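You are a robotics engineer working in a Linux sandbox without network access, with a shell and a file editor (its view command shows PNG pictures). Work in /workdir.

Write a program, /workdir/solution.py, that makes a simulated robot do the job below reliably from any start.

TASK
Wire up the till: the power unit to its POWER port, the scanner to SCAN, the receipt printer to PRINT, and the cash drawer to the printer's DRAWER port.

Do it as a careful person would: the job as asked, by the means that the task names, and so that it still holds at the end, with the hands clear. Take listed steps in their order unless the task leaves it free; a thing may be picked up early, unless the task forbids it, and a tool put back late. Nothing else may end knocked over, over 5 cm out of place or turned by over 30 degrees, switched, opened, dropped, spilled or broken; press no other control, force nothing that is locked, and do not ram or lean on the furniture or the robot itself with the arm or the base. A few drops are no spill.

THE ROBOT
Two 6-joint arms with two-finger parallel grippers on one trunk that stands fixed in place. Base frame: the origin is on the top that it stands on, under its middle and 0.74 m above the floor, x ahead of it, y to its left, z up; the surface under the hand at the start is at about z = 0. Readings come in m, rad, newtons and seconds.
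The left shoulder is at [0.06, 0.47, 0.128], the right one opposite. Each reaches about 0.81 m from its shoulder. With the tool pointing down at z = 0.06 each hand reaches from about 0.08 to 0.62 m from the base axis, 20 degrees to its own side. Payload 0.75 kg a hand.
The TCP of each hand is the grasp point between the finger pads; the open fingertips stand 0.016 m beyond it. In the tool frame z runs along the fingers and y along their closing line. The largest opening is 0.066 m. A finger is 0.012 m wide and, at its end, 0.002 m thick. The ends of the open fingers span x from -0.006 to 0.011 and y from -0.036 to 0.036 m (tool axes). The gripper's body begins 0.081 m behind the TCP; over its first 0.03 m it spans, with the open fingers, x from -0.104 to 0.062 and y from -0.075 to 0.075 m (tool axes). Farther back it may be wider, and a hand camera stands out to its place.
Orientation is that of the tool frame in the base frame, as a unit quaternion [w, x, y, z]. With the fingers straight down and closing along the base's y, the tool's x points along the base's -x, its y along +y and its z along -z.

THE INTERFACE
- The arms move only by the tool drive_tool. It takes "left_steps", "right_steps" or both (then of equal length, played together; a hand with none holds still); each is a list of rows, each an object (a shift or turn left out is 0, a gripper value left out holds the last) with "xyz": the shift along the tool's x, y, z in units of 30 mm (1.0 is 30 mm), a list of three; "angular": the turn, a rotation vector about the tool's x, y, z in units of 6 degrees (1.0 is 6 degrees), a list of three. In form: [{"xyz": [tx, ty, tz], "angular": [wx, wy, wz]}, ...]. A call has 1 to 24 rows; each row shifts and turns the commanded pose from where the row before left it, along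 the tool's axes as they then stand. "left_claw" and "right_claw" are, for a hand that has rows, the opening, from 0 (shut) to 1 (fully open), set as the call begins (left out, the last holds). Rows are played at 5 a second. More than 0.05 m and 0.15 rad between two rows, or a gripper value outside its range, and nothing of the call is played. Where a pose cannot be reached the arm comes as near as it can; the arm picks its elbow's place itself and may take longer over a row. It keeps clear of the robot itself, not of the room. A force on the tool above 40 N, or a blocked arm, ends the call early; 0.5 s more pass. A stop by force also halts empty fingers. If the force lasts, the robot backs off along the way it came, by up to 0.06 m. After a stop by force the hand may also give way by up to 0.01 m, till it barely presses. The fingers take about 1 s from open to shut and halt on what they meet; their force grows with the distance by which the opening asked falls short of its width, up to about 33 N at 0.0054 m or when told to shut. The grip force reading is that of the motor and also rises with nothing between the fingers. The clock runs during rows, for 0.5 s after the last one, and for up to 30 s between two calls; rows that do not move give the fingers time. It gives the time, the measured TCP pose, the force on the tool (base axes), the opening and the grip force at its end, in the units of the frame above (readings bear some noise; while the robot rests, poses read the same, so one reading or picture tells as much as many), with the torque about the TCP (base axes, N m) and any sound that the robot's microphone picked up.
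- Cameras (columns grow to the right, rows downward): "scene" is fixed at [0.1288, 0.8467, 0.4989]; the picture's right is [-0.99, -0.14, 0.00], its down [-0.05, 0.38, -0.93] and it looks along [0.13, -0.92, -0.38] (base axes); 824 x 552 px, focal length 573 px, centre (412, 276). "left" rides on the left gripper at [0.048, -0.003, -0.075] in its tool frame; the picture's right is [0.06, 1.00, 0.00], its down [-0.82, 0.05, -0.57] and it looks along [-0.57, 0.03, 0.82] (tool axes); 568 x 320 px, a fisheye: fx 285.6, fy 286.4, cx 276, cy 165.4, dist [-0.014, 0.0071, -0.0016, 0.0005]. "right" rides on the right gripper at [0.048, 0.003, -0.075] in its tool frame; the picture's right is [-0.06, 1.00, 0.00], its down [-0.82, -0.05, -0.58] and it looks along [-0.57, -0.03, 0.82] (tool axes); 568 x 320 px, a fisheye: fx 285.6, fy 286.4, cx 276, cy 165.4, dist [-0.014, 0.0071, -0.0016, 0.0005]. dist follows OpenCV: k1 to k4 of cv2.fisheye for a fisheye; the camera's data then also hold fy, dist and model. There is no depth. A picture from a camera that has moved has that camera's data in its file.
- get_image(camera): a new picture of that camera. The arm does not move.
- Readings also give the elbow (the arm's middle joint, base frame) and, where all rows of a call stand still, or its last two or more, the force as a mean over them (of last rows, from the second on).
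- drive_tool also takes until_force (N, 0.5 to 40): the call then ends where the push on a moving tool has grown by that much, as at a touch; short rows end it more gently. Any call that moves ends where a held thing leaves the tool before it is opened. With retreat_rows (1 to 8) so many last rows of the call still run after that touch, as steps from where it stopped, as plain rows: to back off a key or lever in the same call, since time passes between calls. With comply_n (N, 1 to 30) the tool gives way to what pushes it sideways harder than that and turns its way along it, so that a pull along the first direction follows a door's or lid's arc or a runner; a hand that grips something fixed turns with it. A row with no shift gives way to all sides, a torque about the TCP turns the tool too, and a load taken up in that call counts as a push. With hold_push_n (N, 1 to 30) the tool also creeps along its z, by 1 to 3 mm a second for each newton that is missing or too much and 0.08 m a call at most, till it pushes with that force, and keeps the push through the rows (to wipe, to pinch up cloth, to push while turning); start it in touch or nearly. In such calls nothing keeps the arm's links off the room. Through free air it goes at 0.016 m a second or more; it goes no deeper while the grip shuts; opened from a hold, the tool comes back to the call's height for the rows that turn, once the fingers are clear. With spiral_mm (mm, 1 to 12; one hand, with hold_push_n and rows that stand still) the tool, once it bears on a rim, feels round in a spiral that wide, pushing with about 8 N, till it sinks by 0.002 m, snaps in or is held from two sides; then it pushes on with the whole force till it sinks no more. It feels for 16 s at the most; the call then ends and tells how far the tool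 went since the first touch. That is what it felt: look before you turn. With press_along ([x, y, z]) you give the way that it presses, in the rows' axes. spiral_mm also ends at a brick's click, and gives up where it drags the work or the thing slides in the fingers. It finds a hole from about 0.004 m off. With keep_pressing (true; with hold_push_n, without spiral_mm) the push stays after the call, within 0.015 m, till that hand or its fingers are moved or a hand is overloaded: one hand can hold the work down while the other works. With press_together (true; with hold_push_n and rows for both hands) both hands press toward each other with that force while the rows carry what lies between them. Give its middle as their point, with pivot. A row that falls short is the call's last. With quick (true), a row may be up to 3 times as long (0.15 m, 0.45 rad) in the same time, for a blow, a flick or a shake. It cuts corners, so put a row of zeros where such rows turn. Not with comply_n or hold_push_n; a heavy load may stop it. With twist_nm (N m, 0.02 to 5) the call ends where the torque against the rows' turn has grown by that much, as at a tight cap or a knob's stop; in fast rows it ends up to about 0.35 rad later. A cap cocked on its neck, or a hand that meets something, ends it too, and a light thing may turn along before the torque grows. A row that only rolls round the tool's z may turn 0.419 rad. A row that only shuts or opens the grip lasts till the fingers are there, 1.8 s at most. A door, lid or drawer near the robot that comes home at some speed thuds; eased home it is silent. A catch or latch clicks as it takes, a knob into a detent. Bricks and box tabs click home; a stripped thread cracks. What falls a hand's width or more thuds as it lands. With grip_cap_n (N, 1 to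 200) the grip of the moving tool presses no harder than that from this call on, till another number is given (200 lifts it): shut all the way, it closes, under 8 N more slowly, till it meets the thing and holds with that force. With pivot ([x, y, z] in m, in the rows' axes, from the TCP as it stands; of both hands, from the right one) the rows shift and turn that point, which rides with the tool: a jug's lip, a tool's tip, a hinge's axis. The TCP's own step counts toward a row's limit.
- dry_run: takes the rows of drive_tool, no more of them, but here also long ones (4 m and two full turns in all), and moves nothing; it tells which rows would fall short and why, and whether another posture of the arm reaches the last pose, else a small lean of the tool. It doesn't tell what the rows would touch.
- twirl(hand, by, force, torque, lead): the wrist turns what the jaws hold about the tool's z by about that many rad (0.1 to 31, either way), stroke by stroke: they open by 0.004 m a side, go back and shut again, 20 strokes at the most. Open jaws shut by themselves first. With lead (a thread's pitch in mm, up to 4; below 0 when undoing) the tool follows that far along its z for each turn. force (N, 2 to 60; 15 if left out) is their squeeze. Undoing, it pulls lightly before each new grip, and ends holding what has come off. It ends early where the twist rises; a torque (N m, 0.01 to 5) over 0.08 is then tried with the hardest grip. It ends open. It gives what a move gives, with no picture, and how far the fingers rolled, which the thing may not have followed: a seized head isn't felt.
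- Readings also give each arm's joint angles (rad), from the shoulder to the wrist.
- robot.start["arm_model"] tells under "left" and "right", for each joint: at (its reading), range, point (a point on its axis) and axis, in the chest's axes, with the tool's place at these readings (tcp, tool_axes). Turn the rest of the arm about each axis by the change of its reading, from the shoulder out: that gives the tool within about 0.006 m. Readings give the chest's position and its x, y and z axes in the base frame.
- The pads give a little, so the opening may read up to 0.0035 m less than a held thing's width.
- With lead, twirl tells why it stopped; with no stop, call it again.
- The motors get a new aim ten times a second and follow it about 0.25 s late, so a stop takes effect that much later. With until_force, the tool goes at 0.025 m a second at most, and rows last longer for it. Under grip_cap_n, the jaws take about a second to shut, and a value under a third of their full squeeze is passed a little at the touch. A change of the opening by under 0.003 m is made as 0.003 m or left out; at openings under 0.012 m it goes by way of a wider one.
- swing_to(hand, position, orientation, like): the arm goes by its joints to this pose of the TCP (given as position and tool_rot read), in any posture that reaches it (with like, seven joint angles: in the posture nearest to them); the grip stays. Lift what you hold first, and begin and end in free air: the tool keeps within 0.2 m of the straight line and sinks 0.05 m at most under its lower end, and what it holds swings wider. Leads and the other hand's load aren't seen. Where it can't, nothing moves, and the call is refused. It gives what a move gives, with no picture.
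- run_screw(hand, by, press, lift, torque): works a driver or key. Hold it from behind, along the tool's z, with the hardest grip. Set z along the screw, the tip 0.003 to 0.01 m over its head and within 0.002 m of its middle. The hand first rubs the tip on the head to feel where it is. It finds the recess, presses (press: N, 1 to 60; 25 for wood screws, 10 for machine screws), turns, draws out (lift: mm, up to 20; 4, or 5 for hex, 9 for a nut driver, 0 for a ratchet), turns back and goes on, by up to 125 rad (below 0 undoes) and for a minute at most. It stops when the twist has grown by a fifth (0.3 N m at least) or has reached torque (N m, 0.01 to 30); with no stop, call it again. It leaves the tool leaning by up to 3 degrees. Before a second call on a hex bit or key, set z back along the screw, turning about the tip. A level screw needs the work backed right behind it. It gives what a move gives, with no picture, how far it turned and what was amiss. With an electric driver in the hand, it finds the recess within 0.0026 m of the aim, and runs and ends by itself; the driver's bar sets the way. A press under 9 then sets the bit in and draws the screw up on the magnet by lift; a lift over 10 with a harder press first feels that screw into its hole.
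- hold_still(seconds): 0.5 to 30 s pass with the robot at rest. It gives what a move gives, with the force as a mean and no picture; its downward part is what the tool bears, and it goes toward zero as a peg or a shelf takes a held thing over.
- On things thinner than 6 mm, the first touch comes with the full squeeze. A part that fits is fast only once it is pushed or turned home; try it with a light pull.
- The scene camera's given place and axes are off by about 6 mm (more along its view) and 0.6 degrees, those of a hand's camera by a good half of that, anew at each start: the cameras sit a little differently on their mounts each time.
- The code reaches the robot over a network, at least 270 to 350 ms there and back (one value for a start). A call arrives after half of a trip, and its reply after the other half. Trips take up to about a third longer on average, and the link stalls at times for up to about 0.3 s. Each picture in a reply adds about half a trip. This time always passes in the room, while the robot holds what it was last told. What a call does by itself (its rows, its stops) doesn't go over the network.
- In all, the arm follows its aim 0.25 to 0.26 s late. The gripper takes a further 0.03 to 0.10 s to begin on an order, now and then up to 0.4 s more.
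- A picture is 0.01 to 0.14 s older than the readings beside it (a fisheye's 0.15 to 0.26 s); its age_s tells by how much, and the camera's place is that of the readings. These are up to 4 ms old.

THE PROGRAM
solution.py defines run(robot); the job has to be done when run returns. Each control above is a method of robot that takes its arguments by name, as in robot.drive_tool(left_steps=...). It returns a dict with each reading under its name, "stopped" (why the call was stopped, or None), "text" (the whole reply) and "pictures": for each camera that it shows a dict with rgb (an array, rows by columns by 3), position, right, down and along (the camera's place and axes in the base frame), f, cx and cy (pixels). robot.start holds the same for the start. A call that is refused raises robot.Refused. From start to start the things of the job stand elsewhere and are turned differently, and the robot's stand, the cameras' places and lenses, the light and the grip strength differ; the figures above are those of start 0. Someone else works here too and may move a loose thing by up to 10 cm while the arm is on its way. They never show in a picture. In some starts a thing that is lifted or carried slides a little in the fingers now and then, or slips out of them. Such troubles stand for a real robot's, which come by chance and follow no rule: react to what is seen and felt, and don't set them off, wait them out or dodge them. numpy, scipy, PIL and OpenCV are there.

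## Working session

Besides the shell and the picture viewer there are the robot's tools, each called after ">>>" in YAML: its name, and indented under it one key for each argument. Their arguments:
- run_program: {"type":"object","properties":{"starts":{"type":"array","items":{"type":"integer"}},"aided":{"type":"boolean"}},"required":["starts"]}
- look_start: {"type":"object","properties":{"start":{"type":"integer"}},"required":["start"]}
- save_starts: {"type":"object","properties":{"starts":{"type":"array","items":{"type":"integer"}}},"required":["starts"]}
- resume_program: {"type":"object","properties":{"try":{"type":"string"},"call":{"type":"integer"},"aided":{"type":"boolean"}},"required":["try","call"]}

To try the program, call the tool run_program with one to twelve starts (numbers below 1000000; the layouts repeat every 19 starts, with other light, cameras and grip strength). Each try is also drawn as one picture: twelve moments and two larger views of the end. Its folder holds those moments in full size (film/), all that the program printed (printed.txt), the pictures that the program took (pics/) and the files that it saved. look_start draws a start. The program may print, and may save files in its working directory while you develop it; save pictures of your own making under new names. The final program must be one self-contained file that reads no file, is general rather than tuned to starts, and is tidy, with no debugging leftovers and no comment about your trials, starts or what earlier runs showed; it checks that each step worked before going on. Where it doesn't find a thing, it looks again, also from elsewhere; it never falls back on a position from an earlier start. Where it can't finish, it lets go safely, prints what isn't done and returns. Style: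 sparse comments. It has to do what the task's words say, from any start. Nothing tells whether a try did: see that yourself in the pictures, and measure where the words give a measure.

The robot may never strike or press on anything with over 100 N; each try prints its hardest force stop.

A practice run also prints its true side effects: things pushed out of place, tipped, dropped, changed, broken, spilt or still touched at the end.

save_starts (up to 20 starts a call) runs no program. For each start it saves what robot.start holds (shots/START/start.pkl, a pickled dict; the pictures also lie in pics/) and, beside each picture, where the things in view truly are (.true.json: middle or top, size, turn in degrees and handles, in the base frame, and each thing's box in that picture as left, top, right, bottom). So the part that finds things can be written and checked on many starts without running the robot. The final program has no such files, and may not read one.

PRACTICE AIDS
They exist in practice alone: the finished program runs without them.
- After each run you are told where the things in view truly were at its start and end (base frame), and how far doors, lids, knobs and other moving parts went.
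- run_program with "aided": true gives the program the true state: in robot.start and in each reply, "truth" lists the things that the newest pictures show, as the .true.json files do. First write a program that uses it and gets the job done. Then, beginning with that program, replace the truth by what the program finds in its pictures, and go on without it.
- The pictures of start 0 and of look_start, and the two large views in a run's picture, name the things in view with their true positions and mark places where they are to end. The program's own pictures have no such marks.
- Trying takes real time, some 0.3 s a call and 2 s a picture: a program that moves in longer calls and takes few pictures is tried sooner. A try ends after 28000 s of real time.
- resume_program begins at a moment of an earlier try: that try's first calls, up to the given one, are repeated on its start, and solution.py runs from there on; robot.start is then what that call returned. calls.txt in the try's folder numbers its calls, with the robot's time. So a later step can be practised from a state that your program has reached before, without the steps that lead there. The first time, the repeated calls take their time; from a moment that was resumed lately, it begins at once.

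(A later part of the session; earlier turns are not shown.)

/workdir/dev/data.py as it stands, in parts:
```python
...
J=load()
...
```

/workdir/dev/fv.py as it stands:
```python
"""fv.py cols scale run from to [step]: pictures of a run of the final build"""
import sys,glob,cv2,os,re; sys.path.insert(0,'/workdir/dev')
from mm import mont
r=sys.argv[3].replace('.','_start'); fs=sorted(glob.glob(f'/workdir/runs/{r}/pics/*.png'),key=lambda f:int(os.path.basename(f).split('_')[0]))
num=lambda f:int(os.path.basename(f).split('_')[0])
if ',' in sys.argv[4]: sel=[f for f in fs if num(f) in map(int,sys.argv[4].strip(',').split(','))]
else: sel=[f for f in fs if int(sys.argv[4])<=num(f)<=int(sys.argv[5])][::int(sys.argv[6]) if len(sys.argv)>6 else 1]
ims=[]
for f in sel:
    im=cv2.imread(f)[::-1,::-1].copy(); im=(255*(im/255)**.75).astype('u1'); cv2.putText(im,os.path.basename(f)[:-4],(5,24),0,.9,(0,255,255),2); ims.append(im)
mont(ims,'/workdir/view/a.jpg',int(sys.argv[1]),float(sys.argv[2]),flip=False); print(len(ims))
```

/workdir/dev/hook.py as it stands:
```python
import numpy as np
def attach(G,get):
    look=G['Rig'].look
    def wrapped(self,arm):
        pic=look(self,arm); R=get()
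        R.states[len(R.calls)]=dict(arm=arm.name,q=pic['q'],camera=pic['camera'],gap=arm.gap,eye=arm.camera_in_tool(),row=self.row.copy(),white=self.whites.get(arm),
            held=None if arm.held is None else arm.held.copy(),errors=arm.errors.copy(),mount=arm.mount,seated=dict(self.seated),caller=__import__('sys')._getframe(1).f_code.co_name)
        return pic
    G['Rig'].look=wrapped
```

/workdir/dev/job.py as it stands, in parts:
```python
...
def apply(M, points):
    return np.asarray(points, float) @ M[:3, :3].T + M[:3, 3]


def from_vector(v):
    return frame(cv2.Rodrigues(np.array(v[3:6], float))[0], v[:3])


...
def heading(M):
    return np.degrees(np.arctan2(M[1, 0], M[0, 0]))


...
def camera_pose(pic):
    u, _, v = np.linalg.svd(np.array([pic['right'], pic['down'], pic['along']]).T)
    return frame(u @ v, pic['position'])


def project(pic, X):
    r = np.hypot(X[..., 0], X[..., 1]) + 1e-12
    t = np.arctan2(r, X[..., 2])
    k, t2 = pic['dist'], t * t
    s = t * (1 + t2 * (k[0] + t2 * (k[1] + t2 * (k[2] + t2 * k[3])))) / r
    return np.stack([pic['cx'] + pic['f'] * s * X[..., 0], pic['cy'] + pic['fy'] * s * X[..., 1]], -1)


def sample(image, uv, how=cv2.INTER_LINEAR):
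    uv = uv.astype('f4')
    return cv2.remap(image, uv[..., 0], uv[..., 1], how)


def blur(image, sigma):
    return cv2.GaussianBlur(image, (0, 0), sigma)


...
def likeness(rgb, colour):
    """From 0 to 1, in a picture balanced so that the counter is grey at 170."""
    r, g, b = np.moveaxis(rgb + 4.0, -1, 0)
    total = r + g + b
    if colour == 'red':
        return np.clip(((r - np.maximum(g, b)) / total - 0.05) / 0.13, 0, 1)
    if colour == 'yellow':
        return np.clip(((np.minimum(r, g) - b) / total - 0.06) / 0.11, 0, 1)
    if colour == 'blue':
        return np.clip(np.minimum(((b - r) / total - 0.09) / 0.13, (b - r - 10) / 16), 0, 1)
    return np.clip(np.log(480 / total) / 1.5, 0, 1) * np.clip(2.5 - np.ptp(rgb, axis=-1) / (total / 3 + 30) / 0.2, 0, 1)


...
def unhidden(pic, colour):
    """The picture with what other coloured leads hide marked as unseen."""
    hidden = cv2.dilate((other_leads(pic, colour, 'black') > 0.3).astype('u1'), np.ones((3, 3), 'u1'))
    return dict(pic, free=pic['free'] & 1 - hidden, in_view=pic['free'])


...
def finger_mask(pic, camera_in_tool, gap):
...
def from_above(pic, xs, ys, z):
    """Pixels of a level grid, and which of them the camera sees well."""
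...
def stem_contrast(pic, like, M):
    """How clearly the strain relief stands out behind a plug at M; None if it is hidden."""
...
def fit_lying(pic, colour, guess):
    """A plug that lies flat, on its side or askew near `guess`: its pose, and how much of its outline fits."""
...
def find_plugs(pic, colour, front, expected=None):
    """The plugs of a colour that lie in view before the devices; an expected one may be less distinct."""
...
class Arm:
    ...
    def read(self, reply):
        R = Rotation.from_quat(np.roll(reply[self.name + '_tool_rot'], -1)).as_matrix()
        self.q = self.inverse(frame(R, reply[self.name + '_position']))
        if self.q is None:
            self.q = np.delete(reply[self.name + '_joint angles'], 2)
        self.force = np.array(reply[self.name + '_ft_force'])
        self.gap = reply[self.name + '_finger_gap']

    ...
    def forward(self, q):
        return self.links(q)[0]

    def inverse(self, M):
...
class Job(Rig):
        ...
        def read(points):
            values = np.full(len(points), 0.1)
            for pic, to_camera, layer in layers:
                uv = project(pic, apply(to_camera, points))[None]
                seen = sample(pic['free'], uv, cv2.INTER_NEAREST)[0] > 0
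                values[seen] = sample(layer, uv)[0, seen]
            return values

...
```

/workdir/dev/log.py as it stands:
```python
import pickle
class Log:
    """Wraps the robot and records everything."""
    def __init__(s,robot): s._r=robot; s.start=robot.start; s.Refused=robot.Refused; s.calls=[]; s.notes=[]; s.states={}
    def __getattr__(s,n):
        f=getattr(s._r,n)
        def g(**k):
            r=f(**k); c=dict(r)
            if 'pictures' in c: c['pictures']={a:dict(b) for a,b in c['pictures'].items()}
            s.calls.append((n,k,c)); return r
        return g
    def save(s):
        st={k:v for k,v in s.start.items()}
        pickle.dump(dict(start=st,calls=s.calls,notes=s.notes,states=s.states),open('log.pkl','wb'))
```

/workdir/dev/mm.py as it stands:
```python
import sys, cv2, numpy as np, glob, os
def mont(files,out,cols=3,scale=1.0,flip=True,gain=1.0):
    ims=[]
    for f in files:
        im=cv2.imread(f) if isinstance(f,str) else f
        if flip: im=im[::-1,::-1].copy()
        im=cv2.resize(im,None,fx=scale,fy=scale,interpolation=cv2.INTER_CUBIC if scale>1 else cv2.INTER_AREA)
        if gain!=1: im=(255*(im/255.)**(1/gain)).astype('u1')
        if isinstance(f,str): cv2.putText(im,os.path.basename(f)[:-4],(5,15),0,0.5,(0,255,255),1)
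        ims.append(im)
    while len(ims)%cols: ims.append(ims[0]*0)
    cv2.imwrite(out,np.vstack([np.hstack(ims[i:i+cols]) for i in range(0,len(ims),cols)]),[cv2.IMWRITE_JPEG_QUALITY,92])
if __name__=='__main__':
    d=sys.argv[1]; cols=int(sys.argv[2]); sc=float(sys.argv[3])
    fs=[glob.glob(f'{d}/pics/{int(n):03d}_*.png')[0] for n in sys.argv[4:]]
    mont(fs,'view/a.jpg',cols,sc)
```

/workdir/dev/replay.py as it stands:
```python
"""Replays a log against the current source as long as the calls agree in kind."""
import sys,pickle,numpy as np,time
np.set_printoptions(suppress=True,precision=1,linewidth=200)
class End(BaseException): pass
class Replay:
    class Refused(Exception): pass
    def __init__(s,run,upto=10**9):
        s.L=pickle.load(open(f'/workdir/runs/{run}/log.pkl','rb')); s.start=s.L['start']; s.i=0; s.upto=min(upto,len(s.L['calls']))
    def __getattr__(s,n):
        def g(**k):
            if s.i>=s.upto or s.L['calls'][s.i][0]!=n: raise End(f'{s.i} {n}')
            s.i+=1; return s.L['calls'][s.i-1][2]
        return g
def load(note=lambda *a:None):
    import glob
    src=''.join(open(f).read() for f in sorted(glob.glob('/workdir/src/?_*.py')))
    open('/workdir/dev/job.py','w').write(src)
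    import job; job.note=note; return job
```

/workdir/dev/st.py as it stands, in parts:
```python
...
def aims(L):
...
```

View /workdir/view/a.jpg

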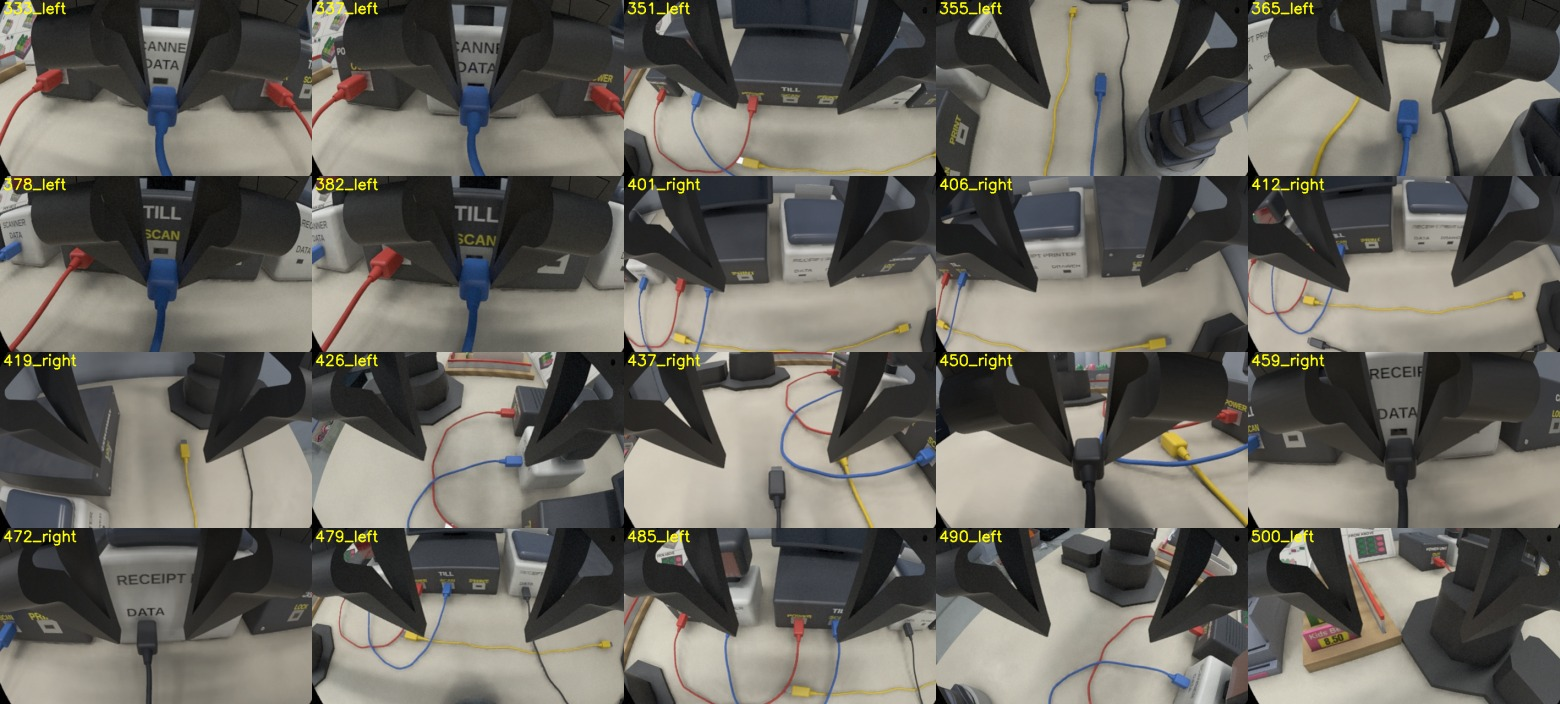

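```bash
cd /workdir/dev; ls ../runs/063_start402/pics/*.png | xargs -n1 basename | sort -n | awk -F_ '$1>=395 && $1<=440' | tr '\n' ' '; ls *.py | tr '\n' ' '; cat build.sh; sed -n 1,80p stub.py 2>/dev/null
```

```text
397_left.png 401_right.png 403_right.png 406_right.png 409_left.png 412_right.png 415_right.png 419_right.png 423_left.png 426_left.png 434_right.png 437_right.png aims.py ba.py c1.py clean.py cmpf.py cmpv.py cv.py data.py dbg1.py dbg2.py e1.py e2.py e3.py e4.py e5.py e6.py e7.py e_now.py e_roll.py e_roll2.py e_roll3.py ed.py em.py ends.py exp_head.py face.py final.py final_v1.py final_v2.py final_v3.py final_v4.py fm.py fo.py fv.py glob_.py gs.py gs2.py h1.py hd.py heldset.py hf1.py hf2.py hf3.py hf4.py holds.py hook.py hs.py hv.py hz.py job.py job_031.py k1.py k2.py kin.py log.py lp.py lz.py mm.py mont.py mv.py ov.py pl.py plan.py plug.py ps.py pulls.py pv.py replay.py resume.py sl.py st.py stem1.py stub.py stubr.py stubr2.py stubx.py sv.py t1.py t10.py t2.py t3.py t4.py t5.py t6.py t7.py t8.py t9.py t_g.py t_pp.py t_pp2.py t_roll.py t_roll2.py t_s.py top.py tx.py u1.py u10.py u2.py u3.py u4.py u5.py u6.py u7.py u8.py u9.py v1.py v2.py v3.py v4.py v5.py v6.py v6b.py vl.py w1.py w2.py w3.py w4.py w5.py w6.py w7.py w8.py x1.py x10.py x10b.py x1a.py x2.py x3.py x4.py x5.py x6.py x7.py x8.py x8b.py x9.py cd /workdir; cat src/?_*.py > dev/job.py
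python3 - <<Q
s=open('/workdir/dev/job.py').read(); compile(s,'job','exec')
open('/workdir/solution.py','w').write('LIMIT=${1:-4}\nSOURCE='+repr(s)+'\n'+open('/workdir/dev/stub.py').read())
Q
import sys,time,traceback; sys.path.insert(0,'/workdir/dev')
from log import Log
import numpy as np
np.set_printoptions(suppress=True,precision=1,linewidth=200,legacy='1.25')
R=None; N=[0]
class Abort(BaseException): pass
def note(*a):
    s=f'[{len(R.calls)}] '+' '.join(('%.4g'%x if isinstance(x,float) else str(x)) for x in a); R.notes.append(s)
    if a[0]=='TROUBLE':
        print(s[:90]); N[0]+=1
        if N[0]>=LIMIT: raise Abort()
_G={'note':note}
exec(compile(SOURCE,'job','exec'),_G)
import hook; hook.attach(_G,lambda:R)
def run(robot):
    global R; R=Log(robot); t=time.process_time(); t0=time.time(); N[0]=0
    try: _G['run'](R)
    except Abort: print('aborted')
    finally:
        R.save(); open('notes.txt','w').write('\n'.join(R.notes)+'\n'); print('cpu',round(time.process_time()-t),'real',round(time.time()-t0))
```

```bash
cd /workdir/dev; sh build.sh 25; cp final_v4.py ../solution.py; cat ../runs/063_start402/pics/426_left.json; cat > y1.py <<'EOF'
"""y1.py run colour front pics...: plugs found in the pictures of a final-build run (uncalibrated camera)"""
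import sys,glob,json,cv2,numpy as np
np.set_printoptions(suppress=True,precision=3,linewidth=200)
G={'note':lambda *a:None}; exec(open('job.py').read(),G); globals().update({k:v for k,v in G.items() if not k.startswith('__')})
from mm import mont
def load(r,n,front):
    f=glob.glob(f'/workdir/runs/{r}/pics/{n:03d}_*.png')[0]; pic=json.load(open(f[:-3]+'json')); pic['rgb']=cv2.imread(f)[...,::-1].copy()
    name='left' if 'left' in f else 'right'; s=1 if name=='left' else -1
    pic['camera']=camera_pose(pic); pic['gray']=pic['rgb'][...,:2].astype('f4').mean(-1)
    mount=camera_pose(dict(right=(0.06*s,1,0),down=(-.82,.05*s,-.57),along=(-.57,.03*s,.82),position=(0.048,-0.003*s,-0.075)))
    pic['free']=1-finger_mask(pic,mount,0.066)
    uv,seen=from_above(pic,np.arange(0.05,front-0.01,0.005),np.arange(-0.45,0.45,0.005),0)
    counter=sample(pic['rgb'],uv)[seen].astype('f4'); white=np.median(counter[counter.sum(1)>=np.median(counter.sum(1))],0) if len(counter)>200 else np.percentile(pic['rgb'],85,axis=(0,1))
    pic['balanced']=blur(pic['rgb']*(170/white).astype('f4'),0.6); return pic
if __name__=='__main__':
    r=sys.argv[1].replace('.','_start'); colour=sys.argv[2]; front=float(sys.argv[3]); ims=[]
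    for n in map(int,sys.argv[4:]):
        pic=load(r,n,front); im=pic['rgb'][...,::-1].copy()
        for M in find_plugs(pic,colour,front-0.003):
            like=likeness(pic['balanced'],colour).astype('f4'); u=unhidden(pic,colour)
            print(n,M[:3,3],round(heading(M)),'share',round(fit_lying(u,colour,M)[1],2),'stem',round(stem_contrast(u,like,M),2),'cam',pic['camera'][:3,3])
            cv2.circle(im,tuple(project(pic,apply(inv(pic['camera']),M[:3,3])).round().astype(int)),22,(0,0,255),1)
        im=(255*(im[::-1,::-1]/255)**.75).astype('u1'); cv2.putText(im,str(n),(5,24),0,.9,(0,255,255),2); ims.append(im)
    mont(ims,'/workdir/view/a.jpg',3,0.9,flip=False)
EOF
python3 y1.py 063.402 black 0.281 401 403 406 409 412 415 419 423 426
```

```text
{"position": [0.2034, 0.15, 0.2702], "right": [-0.9966, -0.0774, -0.0291], "down": [-0.0799, 0.8105, 0.5803], "along": [-0.0213, 0.5806, -0.8139], "f": 285.6, "cx": 276.0, "cy": 165.4, "fy": 286.4, "dist": [-0.014, 0.0071, -0.0016, 0.0005], "model": "fisheye", "age_s": 0.166}403 [0.101 0.111 0.007] 81 share 0.9 stem 0.6 cam [ 0.035 -0.042  0.277]
412 [0.101 0.109 0.007] 81 share 0.9 stem 0.6 cam [ 0.055 -0.045  0.282]
```

View /workdir/view/a.jpg

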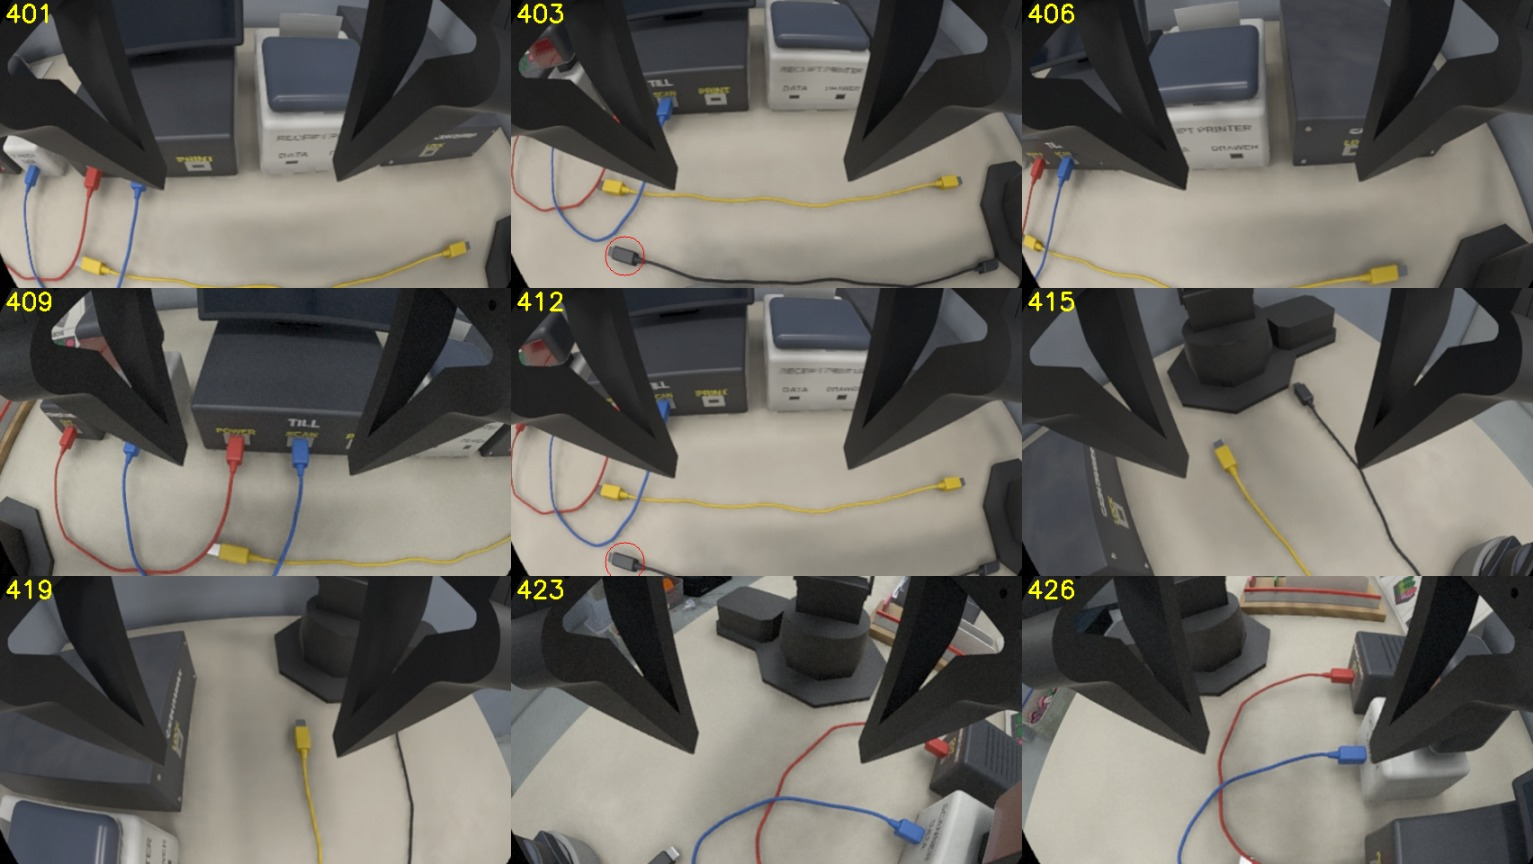

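```bash
cd /workdir/dev; cat > y2.py <<'EOF'
from y1 import *
rng=np.random.default_rng(0)
r=sys.argv[1].replace('.','_start'); front=float(sys.argv[2]); ims=[]
for n in map(int,sys.argv[3:]):
    pic=load(r,n,front); im=pic['rgb'][...,::-1].copy(); c0=pic['camera']
    for k in range(25):
        pic['camera']=c0@from_vector(rng.normal(size=6)*np.repeat((0.005,0.035),3))
        for M in find_plugs(pic,'black',front-0.003):
            like=likeness(pic['balanced'],'black').astype('f4'); u=unhidden(pic,'black')
            print(n,M[:3,3],round(heading(M)),'share',round(fit_lying(u,'black',M)[1],2),'stem',round(stem_contrast(u,like,M),2))
            cv2.circle(im,tuple(project(pic,apply(inv(pic['camera']),M[:3,3])).round().astype(int)),22,(0,0,255),1)
    im=(255*(im[::-1,::-1]/255)**.75).astype('u1'); cv2.putText(im,str(n),(5,24),0,.9,(0,255,255),2); ims.append(im)
mont(ims,'/workdir/view/a.jpg',2,1.3,flip=False)
EOF
python3 y2.py 063.402 0.281 423 426
```

```text
426 [0.141 0.569 0.01 ] -4 share 0.65 stem 0.35
426 [0.159 0.571 0.01 ] -3 share 0.65 stem 0.34
```

View /workdir/view/a.jpg

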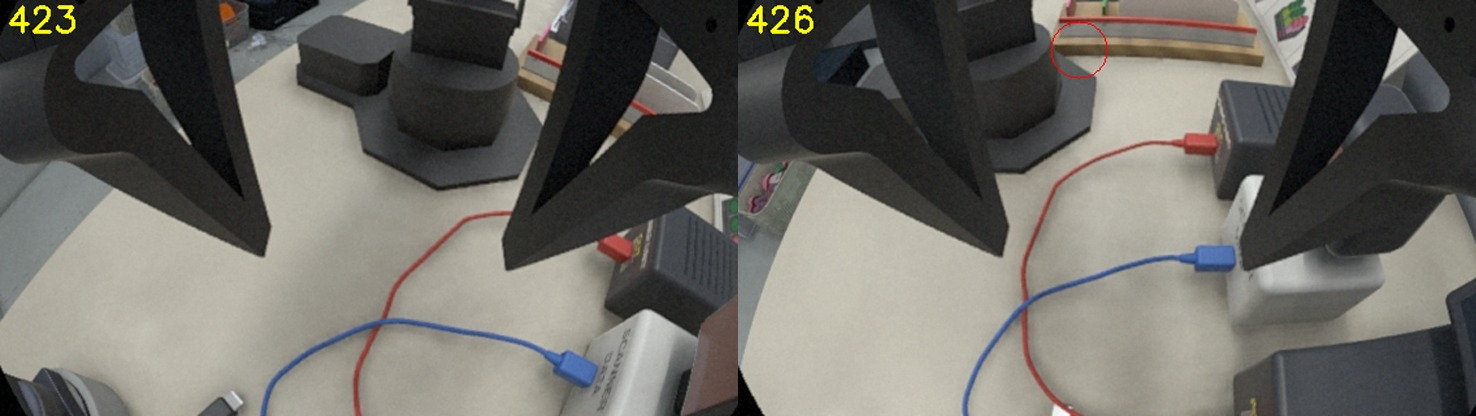

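```bash
cd /workdir/dev; tail -32 ../runs/063_start402/calls.txt | tr '\n' ';'; echo; python3 fv.py 4 0.65 063.402 4085 4140; grep -v get_image ../runs/063_start410/calls.txt | grep -v -E "drive_tool$|dry_run$" | head
```

```text
4100 8618.4 s drive_tool;4101 8618.7 s dry_run;4102 8620.5 s drive_tool;4103 8622.1 s drive_tool;4104 8623.7 s drive_tool;4105 8624.1 s get_image;4106 8625.7 s drive_tool;4107 8626.9 s drive_tool;4108 8629.3 s drive_tool;4109 8630.9 s drive_tool;4110 8631.2 s get_image;4111 8632.8 s drive_tool;4112 8634.3 s drive_tool;4113 8635.7 s drive_tool;4114 8636.0 s get_image;4115 8637.8 s drive_tool;4116 8641.7 s drive_tool;4117 8643.2 s drive_tool;4118 8645.0 s drive_tool;4119 8646.3 s drive_tool;4120 8649.9 s drive_tool;4121 8651.3 s drive_tool;4122 8651.6 s get_image;4123 8653.1 s drive_tool;4124 8654.3 s drive_tool;4125 8655.7 s drive_tool;4126 8656.0 s get_image;4127 8657.6 s drive_tool;4128 8659.6 s drive_tool;4129 8659.9 s get_image;4130 8662.5 s drive_tool;4131 8663.8 s drive_tool;
15
```

View /workdir/view/a.jpg

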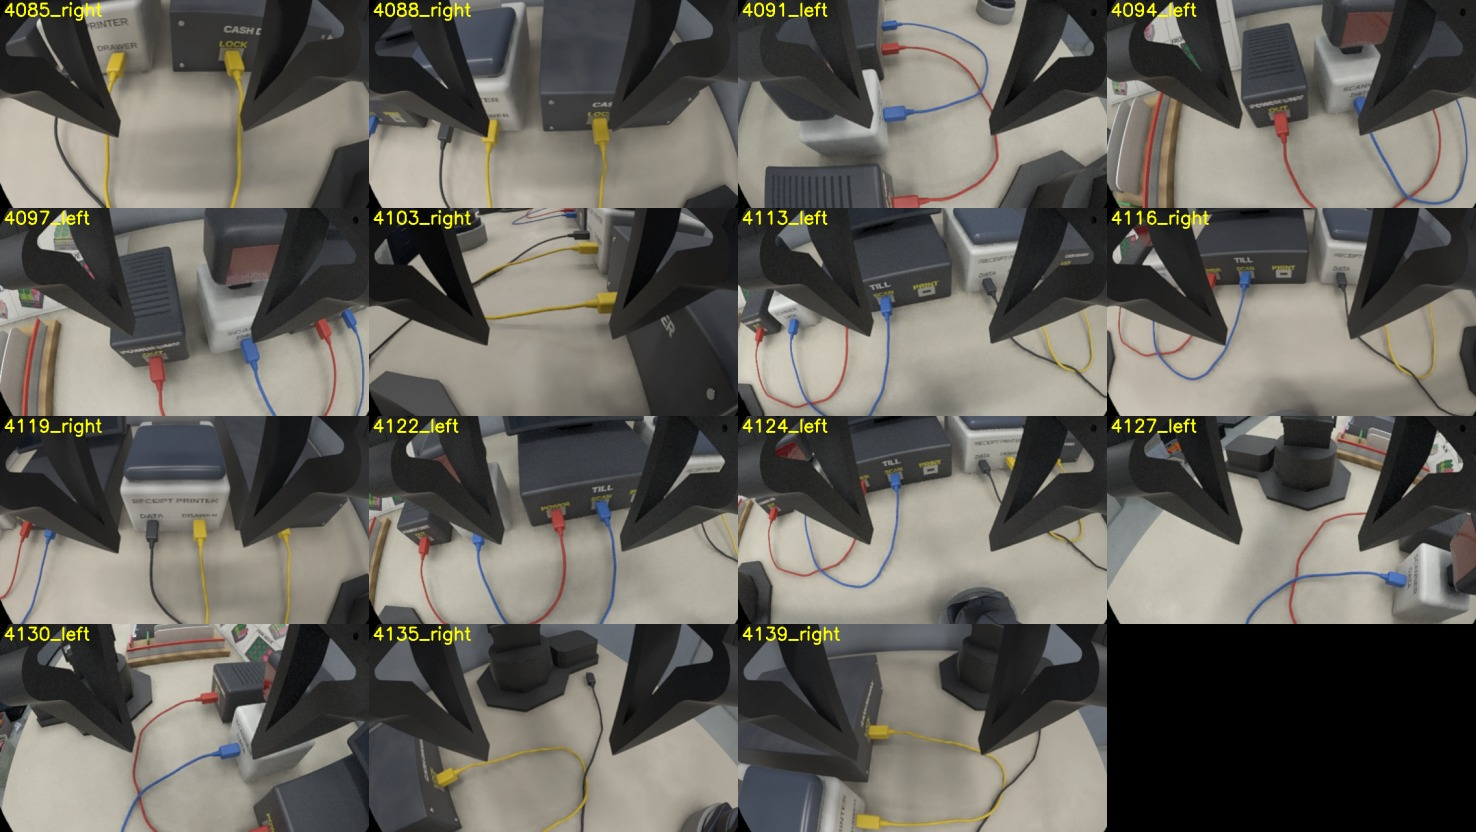

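```bash
cd /workdir/dev; ls ../runs/063_start402/pics/*.png | xargs -n1 basename | sort -n | tail -10 | tr '\n' ' '; python3 fv.py 4 0.65 063.402 $(ls ../runs/063_start402/pics/*.png | xargs -n1 basename | sort -n | tail -8 | head -1 | cut -d_ -f1) 9999; tail -48 ../runs/063_start402/calls.txt | head -18| tr '\n' ';'; cat w1.py
```

```text
4177_left.png 4180_left.png 4183_left.png 4189_right.png 4202_left.png 4207_left.png 4211_left.png 4219_right.png 4223_right.png 4226_right.png 8
4084 8596.5 s dry_run;4085 8598.0 s drive_tool;4086 8598.2 s get_image;4087 8600.4 s drive_tool;4088 8601.4 s drive_tool;4089 8602.5 s drive_tool;4090 8602.8 s dry_run;4091 8606.6 s drive_tool;4092 8606.9 s get_image;4093 8609.3 s drive_tool;4094 8610.4 s drive_tool;4095 8611.4 s drive_tool;4096 8611.7 s dry_run;4097 8615.3 s drive_tool;4098 8616.3 s drive_tool;4099 8617.4 s drive_tool;4100 8618.4 s drive_tool;4101 8618.7 s dry_run;from data import *
import st
np.set_printoptions(suppress=True,precision=1,linewidth=200)
run=sys.argv[1]; call=int(sys.argv[2])
job,L=job_at(run,call-1)
for i,a,P,r in st.aims(L):
    if i==call:
        arm=getattr(job,a.name)
        for M in P:
            q=a.inverse(M); c,rad=arm.shape(q,arm.gap)
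            x,y,_=J.apply(J.inv(job.row),c).T[:,:,None]
            x0,x1,y0,y1,top=J.FURNITURE.T
            out=np.stack([np.maximum(x0-x,x-x1),np.maximum(y0-y,y-y1),c[:,2:]-top])
            room=(J.norm(np.maximum(out,0),axis=0)+np.minimum(out.max(0),0))-rad[:,None]
            k,f=np.unravel_index(room.argmin(),room.shape)
            print(arm.numbers(arm.tool(q))*[1000,1000,1000,1,1,1],job.clearance(arm,q,arm.gap)*1000,'pt',k,J.apply(J.inv(arm.tool(q)),c[k])*1000,'row',np.r_[x[k],y[k],c[k,2]]*1000,'f',f)
        print('row',job.row[:3,3]*1000)
```

View /workdir/view/a.jpg

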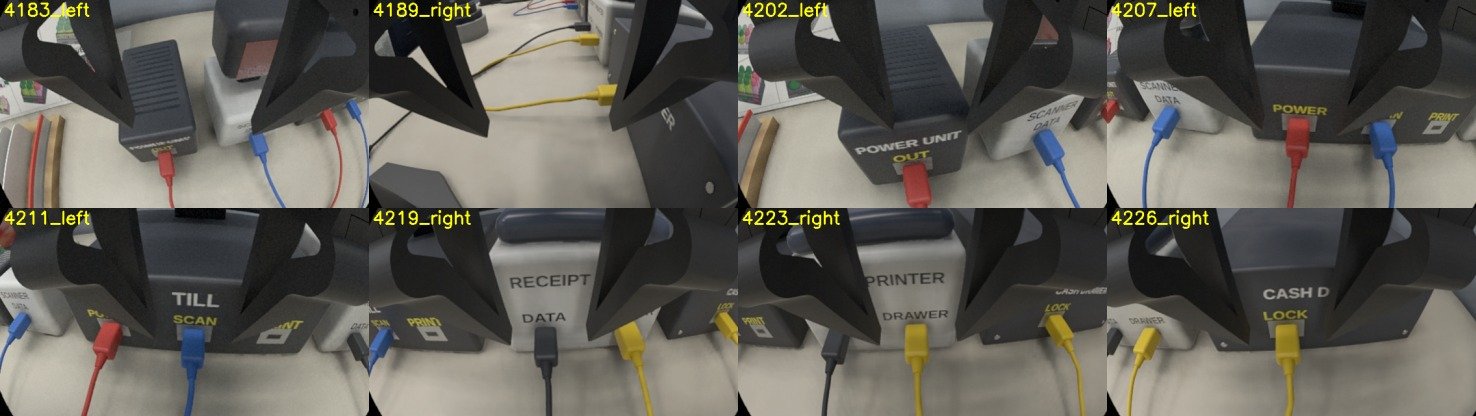

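```bash
cd /workdir/dev; cat > y3.py <<'EOF'
from y1 import *
r=sys.argv[1].replace('.','_start'); lo,hi=map(int,sys.argv[2:4])
fs=sorted(glob.glob(f'/workdir/runs/{r}/pics/*_[lr]*.json'),key=lambda f:int(f.split('/')[-1].split('_')[0]))
for f in fs:
    n=int(f.split('/')[-1].split('_')[0])
    if not lo<=n<=hi: continue
    s=1 if 'left' in f else -1
    mount=camera_pose(dict(right=(0.06*s,1,0),down=(-.82,.05*s,-.57),along=(-.57,.03*s,.82),position=(0.048,-0.003*s,-0.075)))
    M=camera_pose(json.load(open(f)))@inv(mount)
    yaw,lean,tilt=Rotation.from_matrix(M[:3,:3]@np.diag([-1.,1,-1])).as_euler('ZXY',degrees=True)
    if len(sys.argv)>4 and not (M[2,3]<0.11 and M[1,3]>0.2): continue
    print(n,'L' if s>0 else 'R',(M[:3,3]*1000).round(),np.round([yaw,-tilt,lean]))
EOF
python3 y3.py 063.402 500 9999 low | tail -22; python3 y3.py 063.402 4170 9999
```

```text
1483 L [259. 382.  88.] [-4. 13.  1.]
1485 L [246. 270.  82.] [-4. 13.  1.]
2697 L [274. 375.  90.] [-9. 13.  2.]
2699 L [250. 263.  82.] [-10.  12.   2.]
3757 L [179. 383.  90.] [158.  30.  -6.]
4202 L [283. 371.  95.] [-13.  13.   4.]
4171 R [ 176. -251.  103.] [ 2.  3. -4.]
4174 R [ 232. -235.  160.] [ 1.  3. -5.]
4177 L [239. 341. 171.] [-102.   -5.    0.]
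4180 L [203. 362. 174.] [-12.   1.   5.]
4183 L [257. 349. 170.] [-12.   0.   6.]
4189 R [ 211. -376.   85.] [92. 10.  1.]
4202 L [283. 371.  95.] [-13.  13.   4.]
4207 L [247. 143.  86.] [ 2. 14. -1.]
4211 L [250.  74.  86.] [ 2. 14. -1.]
4219 R [ 253. -103.   89.] [-0. 16. -2.]
4223 R [ 251. -168.   88.] [ 0. 16. -2.]
4226 R [ 253. -302.   88.] [ 0. 15. -3.]
```

```bash
cd /workdir/dev; python3 y3.py 063.402 380 9999 > /tmp/poses.txt; python3 - <<'EOF'
import re
rows=[]
for l in open('/tmp/poses.txt'):
    v=[float(x) for x in re.findall(r'-?\d+\.?\d*',l)]
    if ' L ' in l and abs(v[3]-222)<14 and abs(v[4])<25 and v[2]>120 and v[1]>150: rows.append(v)
for v in rows: print(int(v[0]),v[1:])
EOF
grep -E " L " /tmp/poses.txt | awk '$1>1480 && $1<1800' | head -70
```

```text
1483 L [259. 382.  88.] [-4. 13.  1.]
1485 L [246. 270.  82.] [-4. 13.  1.]
1487 L [236. 144.  79.] [-4. 13.  1.]
1489 L [230.  74.  78.] [-4. 13.  1.]
1501 L [164.  13. 210.] [-3.  2.  2.]
1503 L [ 64.  15. 203.] [-3.  2.  2.]
1509 L [178. 165. 194.] [-3.  2.  2.]
1511 L [ 83.  18. 211.] [-3.  2.  1.]
1542 L [ 63.  13. 210.] [-3.  2.  2.]
1548 L [177. 152. 194.] [-3.  2.  2.]
1550 L [ 85.  20. 210.] [-3.  2.  1.]
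1553 L [139. 190. 195.] [117.   1.  -2.]
1556 L [198. 187. 195.] [86.  2. -1.]
1568 L [189.  73. 162.] [-93.  -2.   1.]
1570 L [153.  85. 158.] [-3.  2.  2.]
1572 L [208.  70. 161.] [-3.  2.  2.]
1583 L [207. 246. 170.] [-93.  -1.   2.]
1585 L [167. 240. 168.] [-4.  2.  2.]
1587 L [223. 247. 166.] [-3.  1.  2.]
1599 L [218. 361. 171.] [-93.  -2.   1.]
1602 L [179. 359. 171.] [-3.  2.  2.]
1605 L [235. 359. 167.] [-3.  1.  2.]
1613 L [162.   7. 210.] [-3.  2.  2.]
1615 L [ 62.  11. 202.] [-3.  2.  2.]
1621 L [178. 162. 194.] [-4.  2.  2.]
1628 L [142. 206. 196.] [117.   1.  -2.]
1631 L [199. 196. 195.] [86.  2. -1.]
1643 L [189.  81. 161.] [-93.  -2.   1.]
1645 L [152.  84. 157.] [-4.  1.  2.]
1647 L [207.  77. 160.] [-3.  2.  2.]
1658 L [207. 240. 170.] [-93.  -1.   2.]
1660 L [167. 243. 166.] [-4.  2.  2.]
1662 L [222. 230. 166.] [-4.  1.  2.]
1674 L [221. 363. 171.] [-93.  -2.   1.]
1677 L [181. 361. 172.] [-4.  1.  2.]
1680 L [235. 358. 168.] [-3.  1.  2.]
1688 L [163.  11. 209.] [-4.  2.  2.]
1690 L [ 62.  13. 202.] [-3.  2.  2.]
1696 L [178. 158. 195.] [-4.  2.  2.]
1698 L [ 82.  12. 210.] [-3.  2.  1.]
1701 L [142. 206. 196.] [116.   1.  -2.]
1704 L [199. 194. 195.] [85.  2. -1.]
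1717 L [189.  85. 162.] [-93.  -2.   1.]
1719 L [149.  72. 161.] [-4.  2.  2.]
1721 L [206.  69. 161.] [-4.  2.  2.]
1732 L [206. 228. 170.] [-94.  -1.   1.]
1734 L [168. 230. 166.] [-4.  2.  2.]
1736 L [224. 235. 165.] [-4.  1.  2.]
1747 L [222. 357. 171.] [-93.  -2.   1.]
1751 L [182. 353. 171.] [-4.  2.  2.]
1754 L [237. 347. 167.] [-4.  1.  2.]
1757 L [159.  -2. 208.] [-4.  2.  2.]
1759 L [ 60.   4. 202.] [-4.  2.  2.]
1765 L [178. 157. 194.] [-4.  2.  2.]
1767 L [ 82.  12. 210.] [-4.  2.  2.]
1770 L [140. 194. 195.] [116.   1.  -2.]
1773 L [200. 197. 194.] [85.  2. -1.]
1785 L [187.  74. 160.] [-94.  -2.   2.]
1787 L [150.  80. 157.] [-4.  2.  2.]
1789 L [206.  77. 160.] [-4.  2.  2.]
```

```bash
cd /workdir/dev; python3 - <<'EOF'
import re
for side in 'LR':
  out=[]
  for l in open('/tmp/poses.txt'):
    v=[float(x) for x in re.findall(r'-?\d+\.?\d*',l)]
    if f' {side} ' in l and abs(v[4])<25 and v[3]>150 and abs(v[2])<100 and v[1]>140: out.append(f'{int(v[0])}:{v[4]:.0f}')
  print(side,' '.join(out[::4]))
EOF
cat st.py; sed -n 1,60p data.py
```

```text
L 477:2 593:1 706:1 818:0 903:-0 1003:-2 1155:-2 1227:-1 1501:-3 1645:-4 1721:-4 1825:-4 1929:-5 2001:-5 2112:-5 2221:-6 2335:-7 2503:-8 2648:-8 2920:-10 3267:-11 3610:-12
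R 401:-2 678:-1 860:-1 1013:-1 1124:-2 1307:-1 1578:-1 1727:-1 1864:-1 2008:-0 2150:-1 2229:-1 2406:-0 2583:0 2758:0 2927:1 3062:-1 3189:0 3361:0 3536:0 3699:0 3813:-0 3988:0 4156:1
from data import *
from scipy.spatial.transform import Rotation as Ro
import collections
def aims(L):
    A={n:J.Arm(n,L['start']) for n in('left','right')}; C={n:a.forward(a.q) for n,a in A.items()}
    for i,(n,k,r) in enumerate(L['calls'],1):
        if n!='drive_tool': continue
        for nm,a in A.items():
            a.read(r)
            if nm+'_steps' in k:
                P=[]
                for row in k[nm+'_steps']: C[nm]=C[nm]@J.from_vector(np.r_[np.array(row.get('xyz',(0,0,0)))*.03,np.array(row.get('angular',(0,0,0)))*np.radians(6)]); P.append(C[nm])
                yield i,a,P,r
            if r['stopped']: C[nm]=a.forward(a.q)
if __name__=='__main__':
  for run in sys.argv[1:]:
    L=states(run); N=collections.defaultdict(str)
    for s in L['notes']:
        w=s.split()
        if w[1] in('press','stop','depth'): N[int(w[0][1:-1])]=' '.join(w[1:4])
    for i,a,P,r in aims(L):
        lag=[(a.inverse(p)-a.q) for p in P]; d=[J.norm((p-a.forward(a.q))[:3,3]) for p in P]
        snap='snap' in r['text']
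        if snap: print(run[9:],i,'SNAP',N[i])
        elif r['stopped'] or abs(lag[-1]).max()>.125: print(run[9:],i,a.name[0],N[i],[round(l[0],3) for l in np.array(lag).tolist()][-5:],'%.3f %.3f'%(abs(lag[-1][1:]).max(),d[-1]),(r['stopped'] or '')[:45])
import sys,os,pickle,glob; sys.path.insert(0,'/workdir/dev')
from replay import *
import hook,cv2
J=load()
def states(run):
    L=pickle.load(open(f'/workdir/runs/{run}/log.pkl','rb'))
    if 'states' not in L:
        from log import Log
        t=open(f'/workdir/runs/{run}/solution.py').read(); G0={}; exec(t[:t.index('\nimport sys,time')],G0)
        G={'note':lambda *a:None}; exec(G0['SOURCE'],G); R=Log(Replay(run)); hook.attach(G,lambda:R)
        try: G['run'](R)
        except End as e: print('end',e)
        L['states']=R.states; pickle.dump(L,open(f'/workdir/runs/{run}/log.pkl','wb'))
    return L
def picture(L,i):
    s=L['states'][i]; r=L['calls'][i-1][2]; pic=dict(r['pictures'][s['arm']]); pic.update(camera=s['camera'],q=s['q'])
    pic['gray']=pic['rgb'][...,:2].astype('f4').mean(-1); pic['free']=1-J.finger_mask(pic,s['eye'],s['gap'])
    w=s['white'] if s['white'] is not None else np.percentile(pic['rgb'],85,axis=(0,1))
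    pic['balanced']=J.blur(pic['rgb']*(170/w).astype('f4'),0.6); pic['truth']=r.get('truth'); return pic,s
def draw(pic,Ms,scale=3,centre=None,half=70):
    im=np.clip(pic['balanced'][...,::-1],0,255).astype('u1'); im=(255*(im/255)**.6).astype('u1'); im=cv2.resize(im,None,fx=scale,fy=scale,interpolation=cv2.INTER_CUBIC)
    for M,c in Ms:
        _,uv,_=J.plug_outline(pic,J.inv(pic['camera'])@M)
        for p in uv: cv2.circle(im,tuple(((p+.5)*scale).astype(int).tolist()),1,c,-1)
    if centre is not None:
        u=(J.project(pic,J.apply(J.inv(pic['camera']),centre))+.5)*scale
        im=cv2.getRectSubPix(im,(2*half*scale,2*half*scale),tuple(map(float,u)))
    return im[::-1,::-1].copy()
class Fake:
    class Refused(Exception): pass
    def __init__(s,st): s.start=st
    def dry_run(s,**k): return {'text':''}
def job_at(run,call):
    L=states(run); job=J.Job(Fake(L['start']))
    r=next(c[2] for c in L['calls'][:call][::-1] if c[0]=='drive_tool')
    for a in job.arms: a.read(r); a.aim=a.q.copy()
    for i,s in L['states'].items():
        if i>call: break
        a=getattr(job,s['arm']); a.errors=s['errors']; a.held=s['held']; job.row=s['row']; job.seated=s['seated']
        if s['held'] is not None: job.pictures=[]
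        elif s['caller']=='scan': job.pictures.append(picture(L,i)[0])
    job.pictures=job.pictures[-4:]
    for pic in job.pictures: pic['plugs']={c:J.find_plugs(pic,c,job.row[0,3]-.003) for c in J.TIP}
    return job,L
```

```bash
cd /workdir/dev; ls -d ../runs/05[3-7]_* ../runs/03[45]_* | head -40 | xargs -n1 basename | tr '\n' ' '; cat > y4.py <<'EOF'
from data import *
import st
np.set_printoptions(suppress=True,precision=1,linewidth=200)
D={'left':[],'right':[]}
for run in sys.argv[1:]:
    if not os.path.exists(f'/workdir/runs/{run}/log.pkl'): continue
    L=pickle.load(open(f'/workdir/runs/{run}/log.pkl','rb'))
    if 'states' not in L: continue
    d={'left':[],'right':[]}
    for i,a,P,r in st.aims(L):
        s=L['states'].get(i+1)
        if s and s['caller'] in ('scan','calibrate','look_at_port','pick') and not r['stopped']:
            q=a.inverse(P[-1])
            if q is not None: d[a.name].append(np.r_[i,(q-a.q)*1000,J.norm((P[-1]-a.forward(a.q))[:3,3])*1000])
    for n in d:
        if d[n]:
            x=np.array(d[n]); D[n]+=d[n]; print(run,n[0],len(x),'first',x[:8,1:].mean(0),'last',x[-8:,1:].mean(0))
for n in D:
    x=np.array(D[n])[:,1:]; print(n,len(x)); print(np.percentile(x,[0,1,10,50,90,99,100],axis=0))
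EOF
python3 y4.py $(ls -d ../runs/057_* ../runs/035_* | xargs -n1 basename) | tail -50
```

```text
034_start131 034_start132 034_start133 034_start134 034_start135 034_start137 034_start138 034_start139 034_start140 034_start141 034_start142 034_start250 035_start144 035_start146 035_start148 035_start151 035_start153 035_start154 035_start159 035_start161 035_start165 035_start167 035_start170 035_start180 053_start189 054_start208 055_start208 056_start208 057_start227 057_start246 057_start265 057_start284 057_start303 057_start322 057_start341 057_start360 035_start151 l 52 first [ 0.5  3.2 -6.2 -2.2  2.2  1.   3.4] last [ 3.5  2.7 -7.2  1.   2.2  8.   4.5]
035_start151 r 36 first [ 2.1 -1.  -2.5  2.2  2.6  3.7  4.8] last [ -1.8 -15.6  -5.9  15.8  -2.  -10.1   9.3]
035_start153 l 38 first [-1.   6.  -8.8 -1.3  2.7 -1.8  3.9] last [ 2.8  9.3 -8.1 -3.   1.5  6.4  3.8]
035_start153 r 50 first [-0.7  1.5 -1.7 -1.3  0.   4.2  4.9] last [  2.4  -1.7 -12.1  -1.7   9.9  -0.    5.5]
035_start154 l 33 first [ 0.3  5.9 -7.6 -5.4  2.4  3.5  4. ] last [ 1.7  5.  -6.5 -6.8  1.3  6.6  3.9]
035_start154 r 37 first [-0.5  3.9 -1.7  2.9 -1.2 -3.2  4.4] last [ -6.6  -2.7  -3.5   2.3  -1.8 -11.8   5.3]
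035_start159 l 40 first [ 0.1  2.2 -6.7 -2.4  4.  -0.3  4.3] last [  2.4   4.2 -10.   -4.4   4.2   6.6   3.8]
035_start159 r 31 first [-2.1 -0.7  3.8 -2.  -3.7 -2.3  3.5] last [-4.3 -1.1 -1.1  0.4 -1.9 -9.3  3.7]
035_start161 l 46 first [-2.6  4.1 -2.8 -0.2  0.1 -1.2  3.6] last [-0.1 -3.   0.3 -3.   0.1  0.4  3.9]
035_start161 r 41 first [-0.6 -8.8 -6.2 12.2 -3.  -4.5  6.7] last [ -1.1 -11.9   1.3  12.1  -9.8  -9.5   6.1]
035_start165 l 43 first [-0.9  3.4 -3.1 -3.6 -0.3 -0.1  3.5] last [ 1.  -0.9 -1.8 -4.2  0.5 -0.2  4.2]
035_start165 r 29 first [ 1.5  1.7 -4.2 -0.5  3.4 -0.2  3.7] last [-1.1 -0.5 -4.5  0.6 -1.4 -3.   5.2]
035_start167 l 39 first [-2.   6.3 -8.1 -3.3  1.7 -2.5  4. ] last [ 1.4  0.8 -3.5 -2.2  1.2 -0.3  3. ]
035_start167 r 44 first [ 0.7 -9.3 -2.6 14.5 -3.6 -5.   5.5] last [ -7.   -7.1  -9.5  16.1  -1.5 -14.3   6.6]
035_start170 l 39 first [-2.2  3.7 -7.3 -1.6  0.4 -0.1  4.2] last [ 0.9 -2.8  0.7 -1.8 -4.4  1.7  3.5]
035_start170 r 39 first [ 1.2 -0.1 -4.3  1.   2.2 -2.1  4. ] last [-4.3 -5.7  4.6 -2.3 -6.5 -5.   4.7]
035_start180 l 47 first [-0.6  2.5 -0.8  2.8 -2.4 -1.5  3.3] last [-7.4  2.3 -6.  -4.3 -3.6 -2.8  8.4]
035_start180 r 56 first [-0.5 -1.7  4.7  0.2 -5.6  3.6  4.6] last [-27.3 -10.1   3.3 -42.9  -1.7   9.7  18.5]
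057_start227 l 40 first [-1.9  5.  -7.3 -2.  -0.  -1.8  3.9] last [ 2.   4.8 -8.4 -8.   2.2 -0.5  3.2]
057_start227 r 45 first [-1.  -0.9 -1.5  1.   1.7 -1.1  4. ] last [-1.5 -6.1  1.6 -1.3 -1.8 -4.2  3.8]
057_start246 l 46 first [-2.1  4.  -5.9 -3.   1.1 -2.7  4.1] last [ 5.6 -4.6  0.7 -6.2  2.4  8.4  4.2]
057_start246 r 35 first [-0.9 -9.9 -4.8 12.8 -3.  -5.9  6.6] last [ -3.8  -9.4  -3.3  14.5  -3.5 -12.5   5.7]
057_start265 l 40 first [ 1.8  2.3 -7.2 -2.3  4.3  2.5  4.5] last [-0.2 -1.9  6.4 -7.1 -9.3 12.9  4.5]
057_start265 r 43 first [-1.   1.4 -2.9 -1.2 -1.9 -1.5  4.1] last [-3.4 -2.6  2.5 -0.9 -4.2 -8.2  4.5]
057_start284 l 41 first [-0.5  5.9 -7.9 -3.1  1.5 -0.5  4. ] last [ 2.1  5.6 -9.8 -5.5 -1.7 -0.1  4. ]
057_start284 r 39 first [ 1.1  2.6 -5.7  0.   2.7 -0.7  4.5] last [-3.7 -4.9  3.7 -4.1 -4.1 -3.7  4.8]
057_start303 l 44 first [ 0.6  4.3 -6.7 -4.1  3.2  1.5  3.8] last [ 4.8 -1.7  1.5 -7.1 -3.2  5.5  2.9]
057_start303 r 37 first [ 0.1  0.9 -2.5 -0.4  1.7 -0.3  4.3] last [-2.7 -1.3  0.  -1.9  0.3 -5.4  4.1]
057_start322 l 227 first [-1.7  5.1 -9.  -2.1  3.7 -0.4  4.2] last [-35.4  15.   16.5  -4.6   4.4  53.3  23.8]
057_start322 r 87 first [  0.9 -10.9  -0.9  11.9  -5.2  -4.2   6.5] last [ -2.5 -24.9  -4.1  10.2  -7.   -6.3  11.8]
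057_start341 l 41 first [-1.1  5.  -9.5 -2.1  6.5 -2.   4.1] last [-0.2 -1.5 -0.9 -6.8 -1.6  3.3  4.3]
057_start341 r 43 first [-0.4  0.3 -1.2 -1.6  0.8  2.   4.2] last [ 1.9 -1.5 -0.3 -6.5 -2.2  2.9  3.5]
057_start360 l 102 first [-1.1  2.7 -4.6 -0.7  0.2  1.6  3.7] last [ -1.7   1.5 -11.4   8.4   2.4  -5.7   4.8]
057_start360 r 41 first [ 0.6 -0.4 -3.3  2.7  1.9  1.1  4.5] last [ -4.5 -11.    0.6  12.7  -9.5  -8.3   5. ]
left 1106
[[ -49.7  -38.8 -120.5  -51.6  -34.2  -25.2    0.3]
 [ -42.   -29.3  -67.   -22.6  -19.5  -18.3    0.9]
 [ -13.8  -13.5  -21.6  -11.7   -6.9   -8.9    2.2]
 [  -1.3    4.9   -7.    -0.5    3.2    2.7    4.1]
 [   5.9   17.    10.8    8.6   15.    26.5   10.2]
 [  11.    55.8   31.4   18.1   32.7   62.1   23.8]
 [  17.3   87.2   59.8   26.7   59.1   83.2   35.7]]
right 838
[[-33.6 -40.9 -60.1 -53.  -27.4 -37.3   0.3]
 [-23.1 -31.2 -26.6 -35.1 -17.5 -24.3   1. ]
 [ -8.6 -18.6 -14.8 -11.5  -9.7 -12.7   2.2]
 [ -1.   -2.2  -2.1   1.   -0.6  -0.7   4.2]
 [  6.6  10.6   9.2  13.7   7.6   9.3   8.8]
 [ 11.7  15.7  25.4  20.   14.8  24.   15.2]
 [ 17.6  28.5  42.3  37.4  28.6  39.   22.5]]
```

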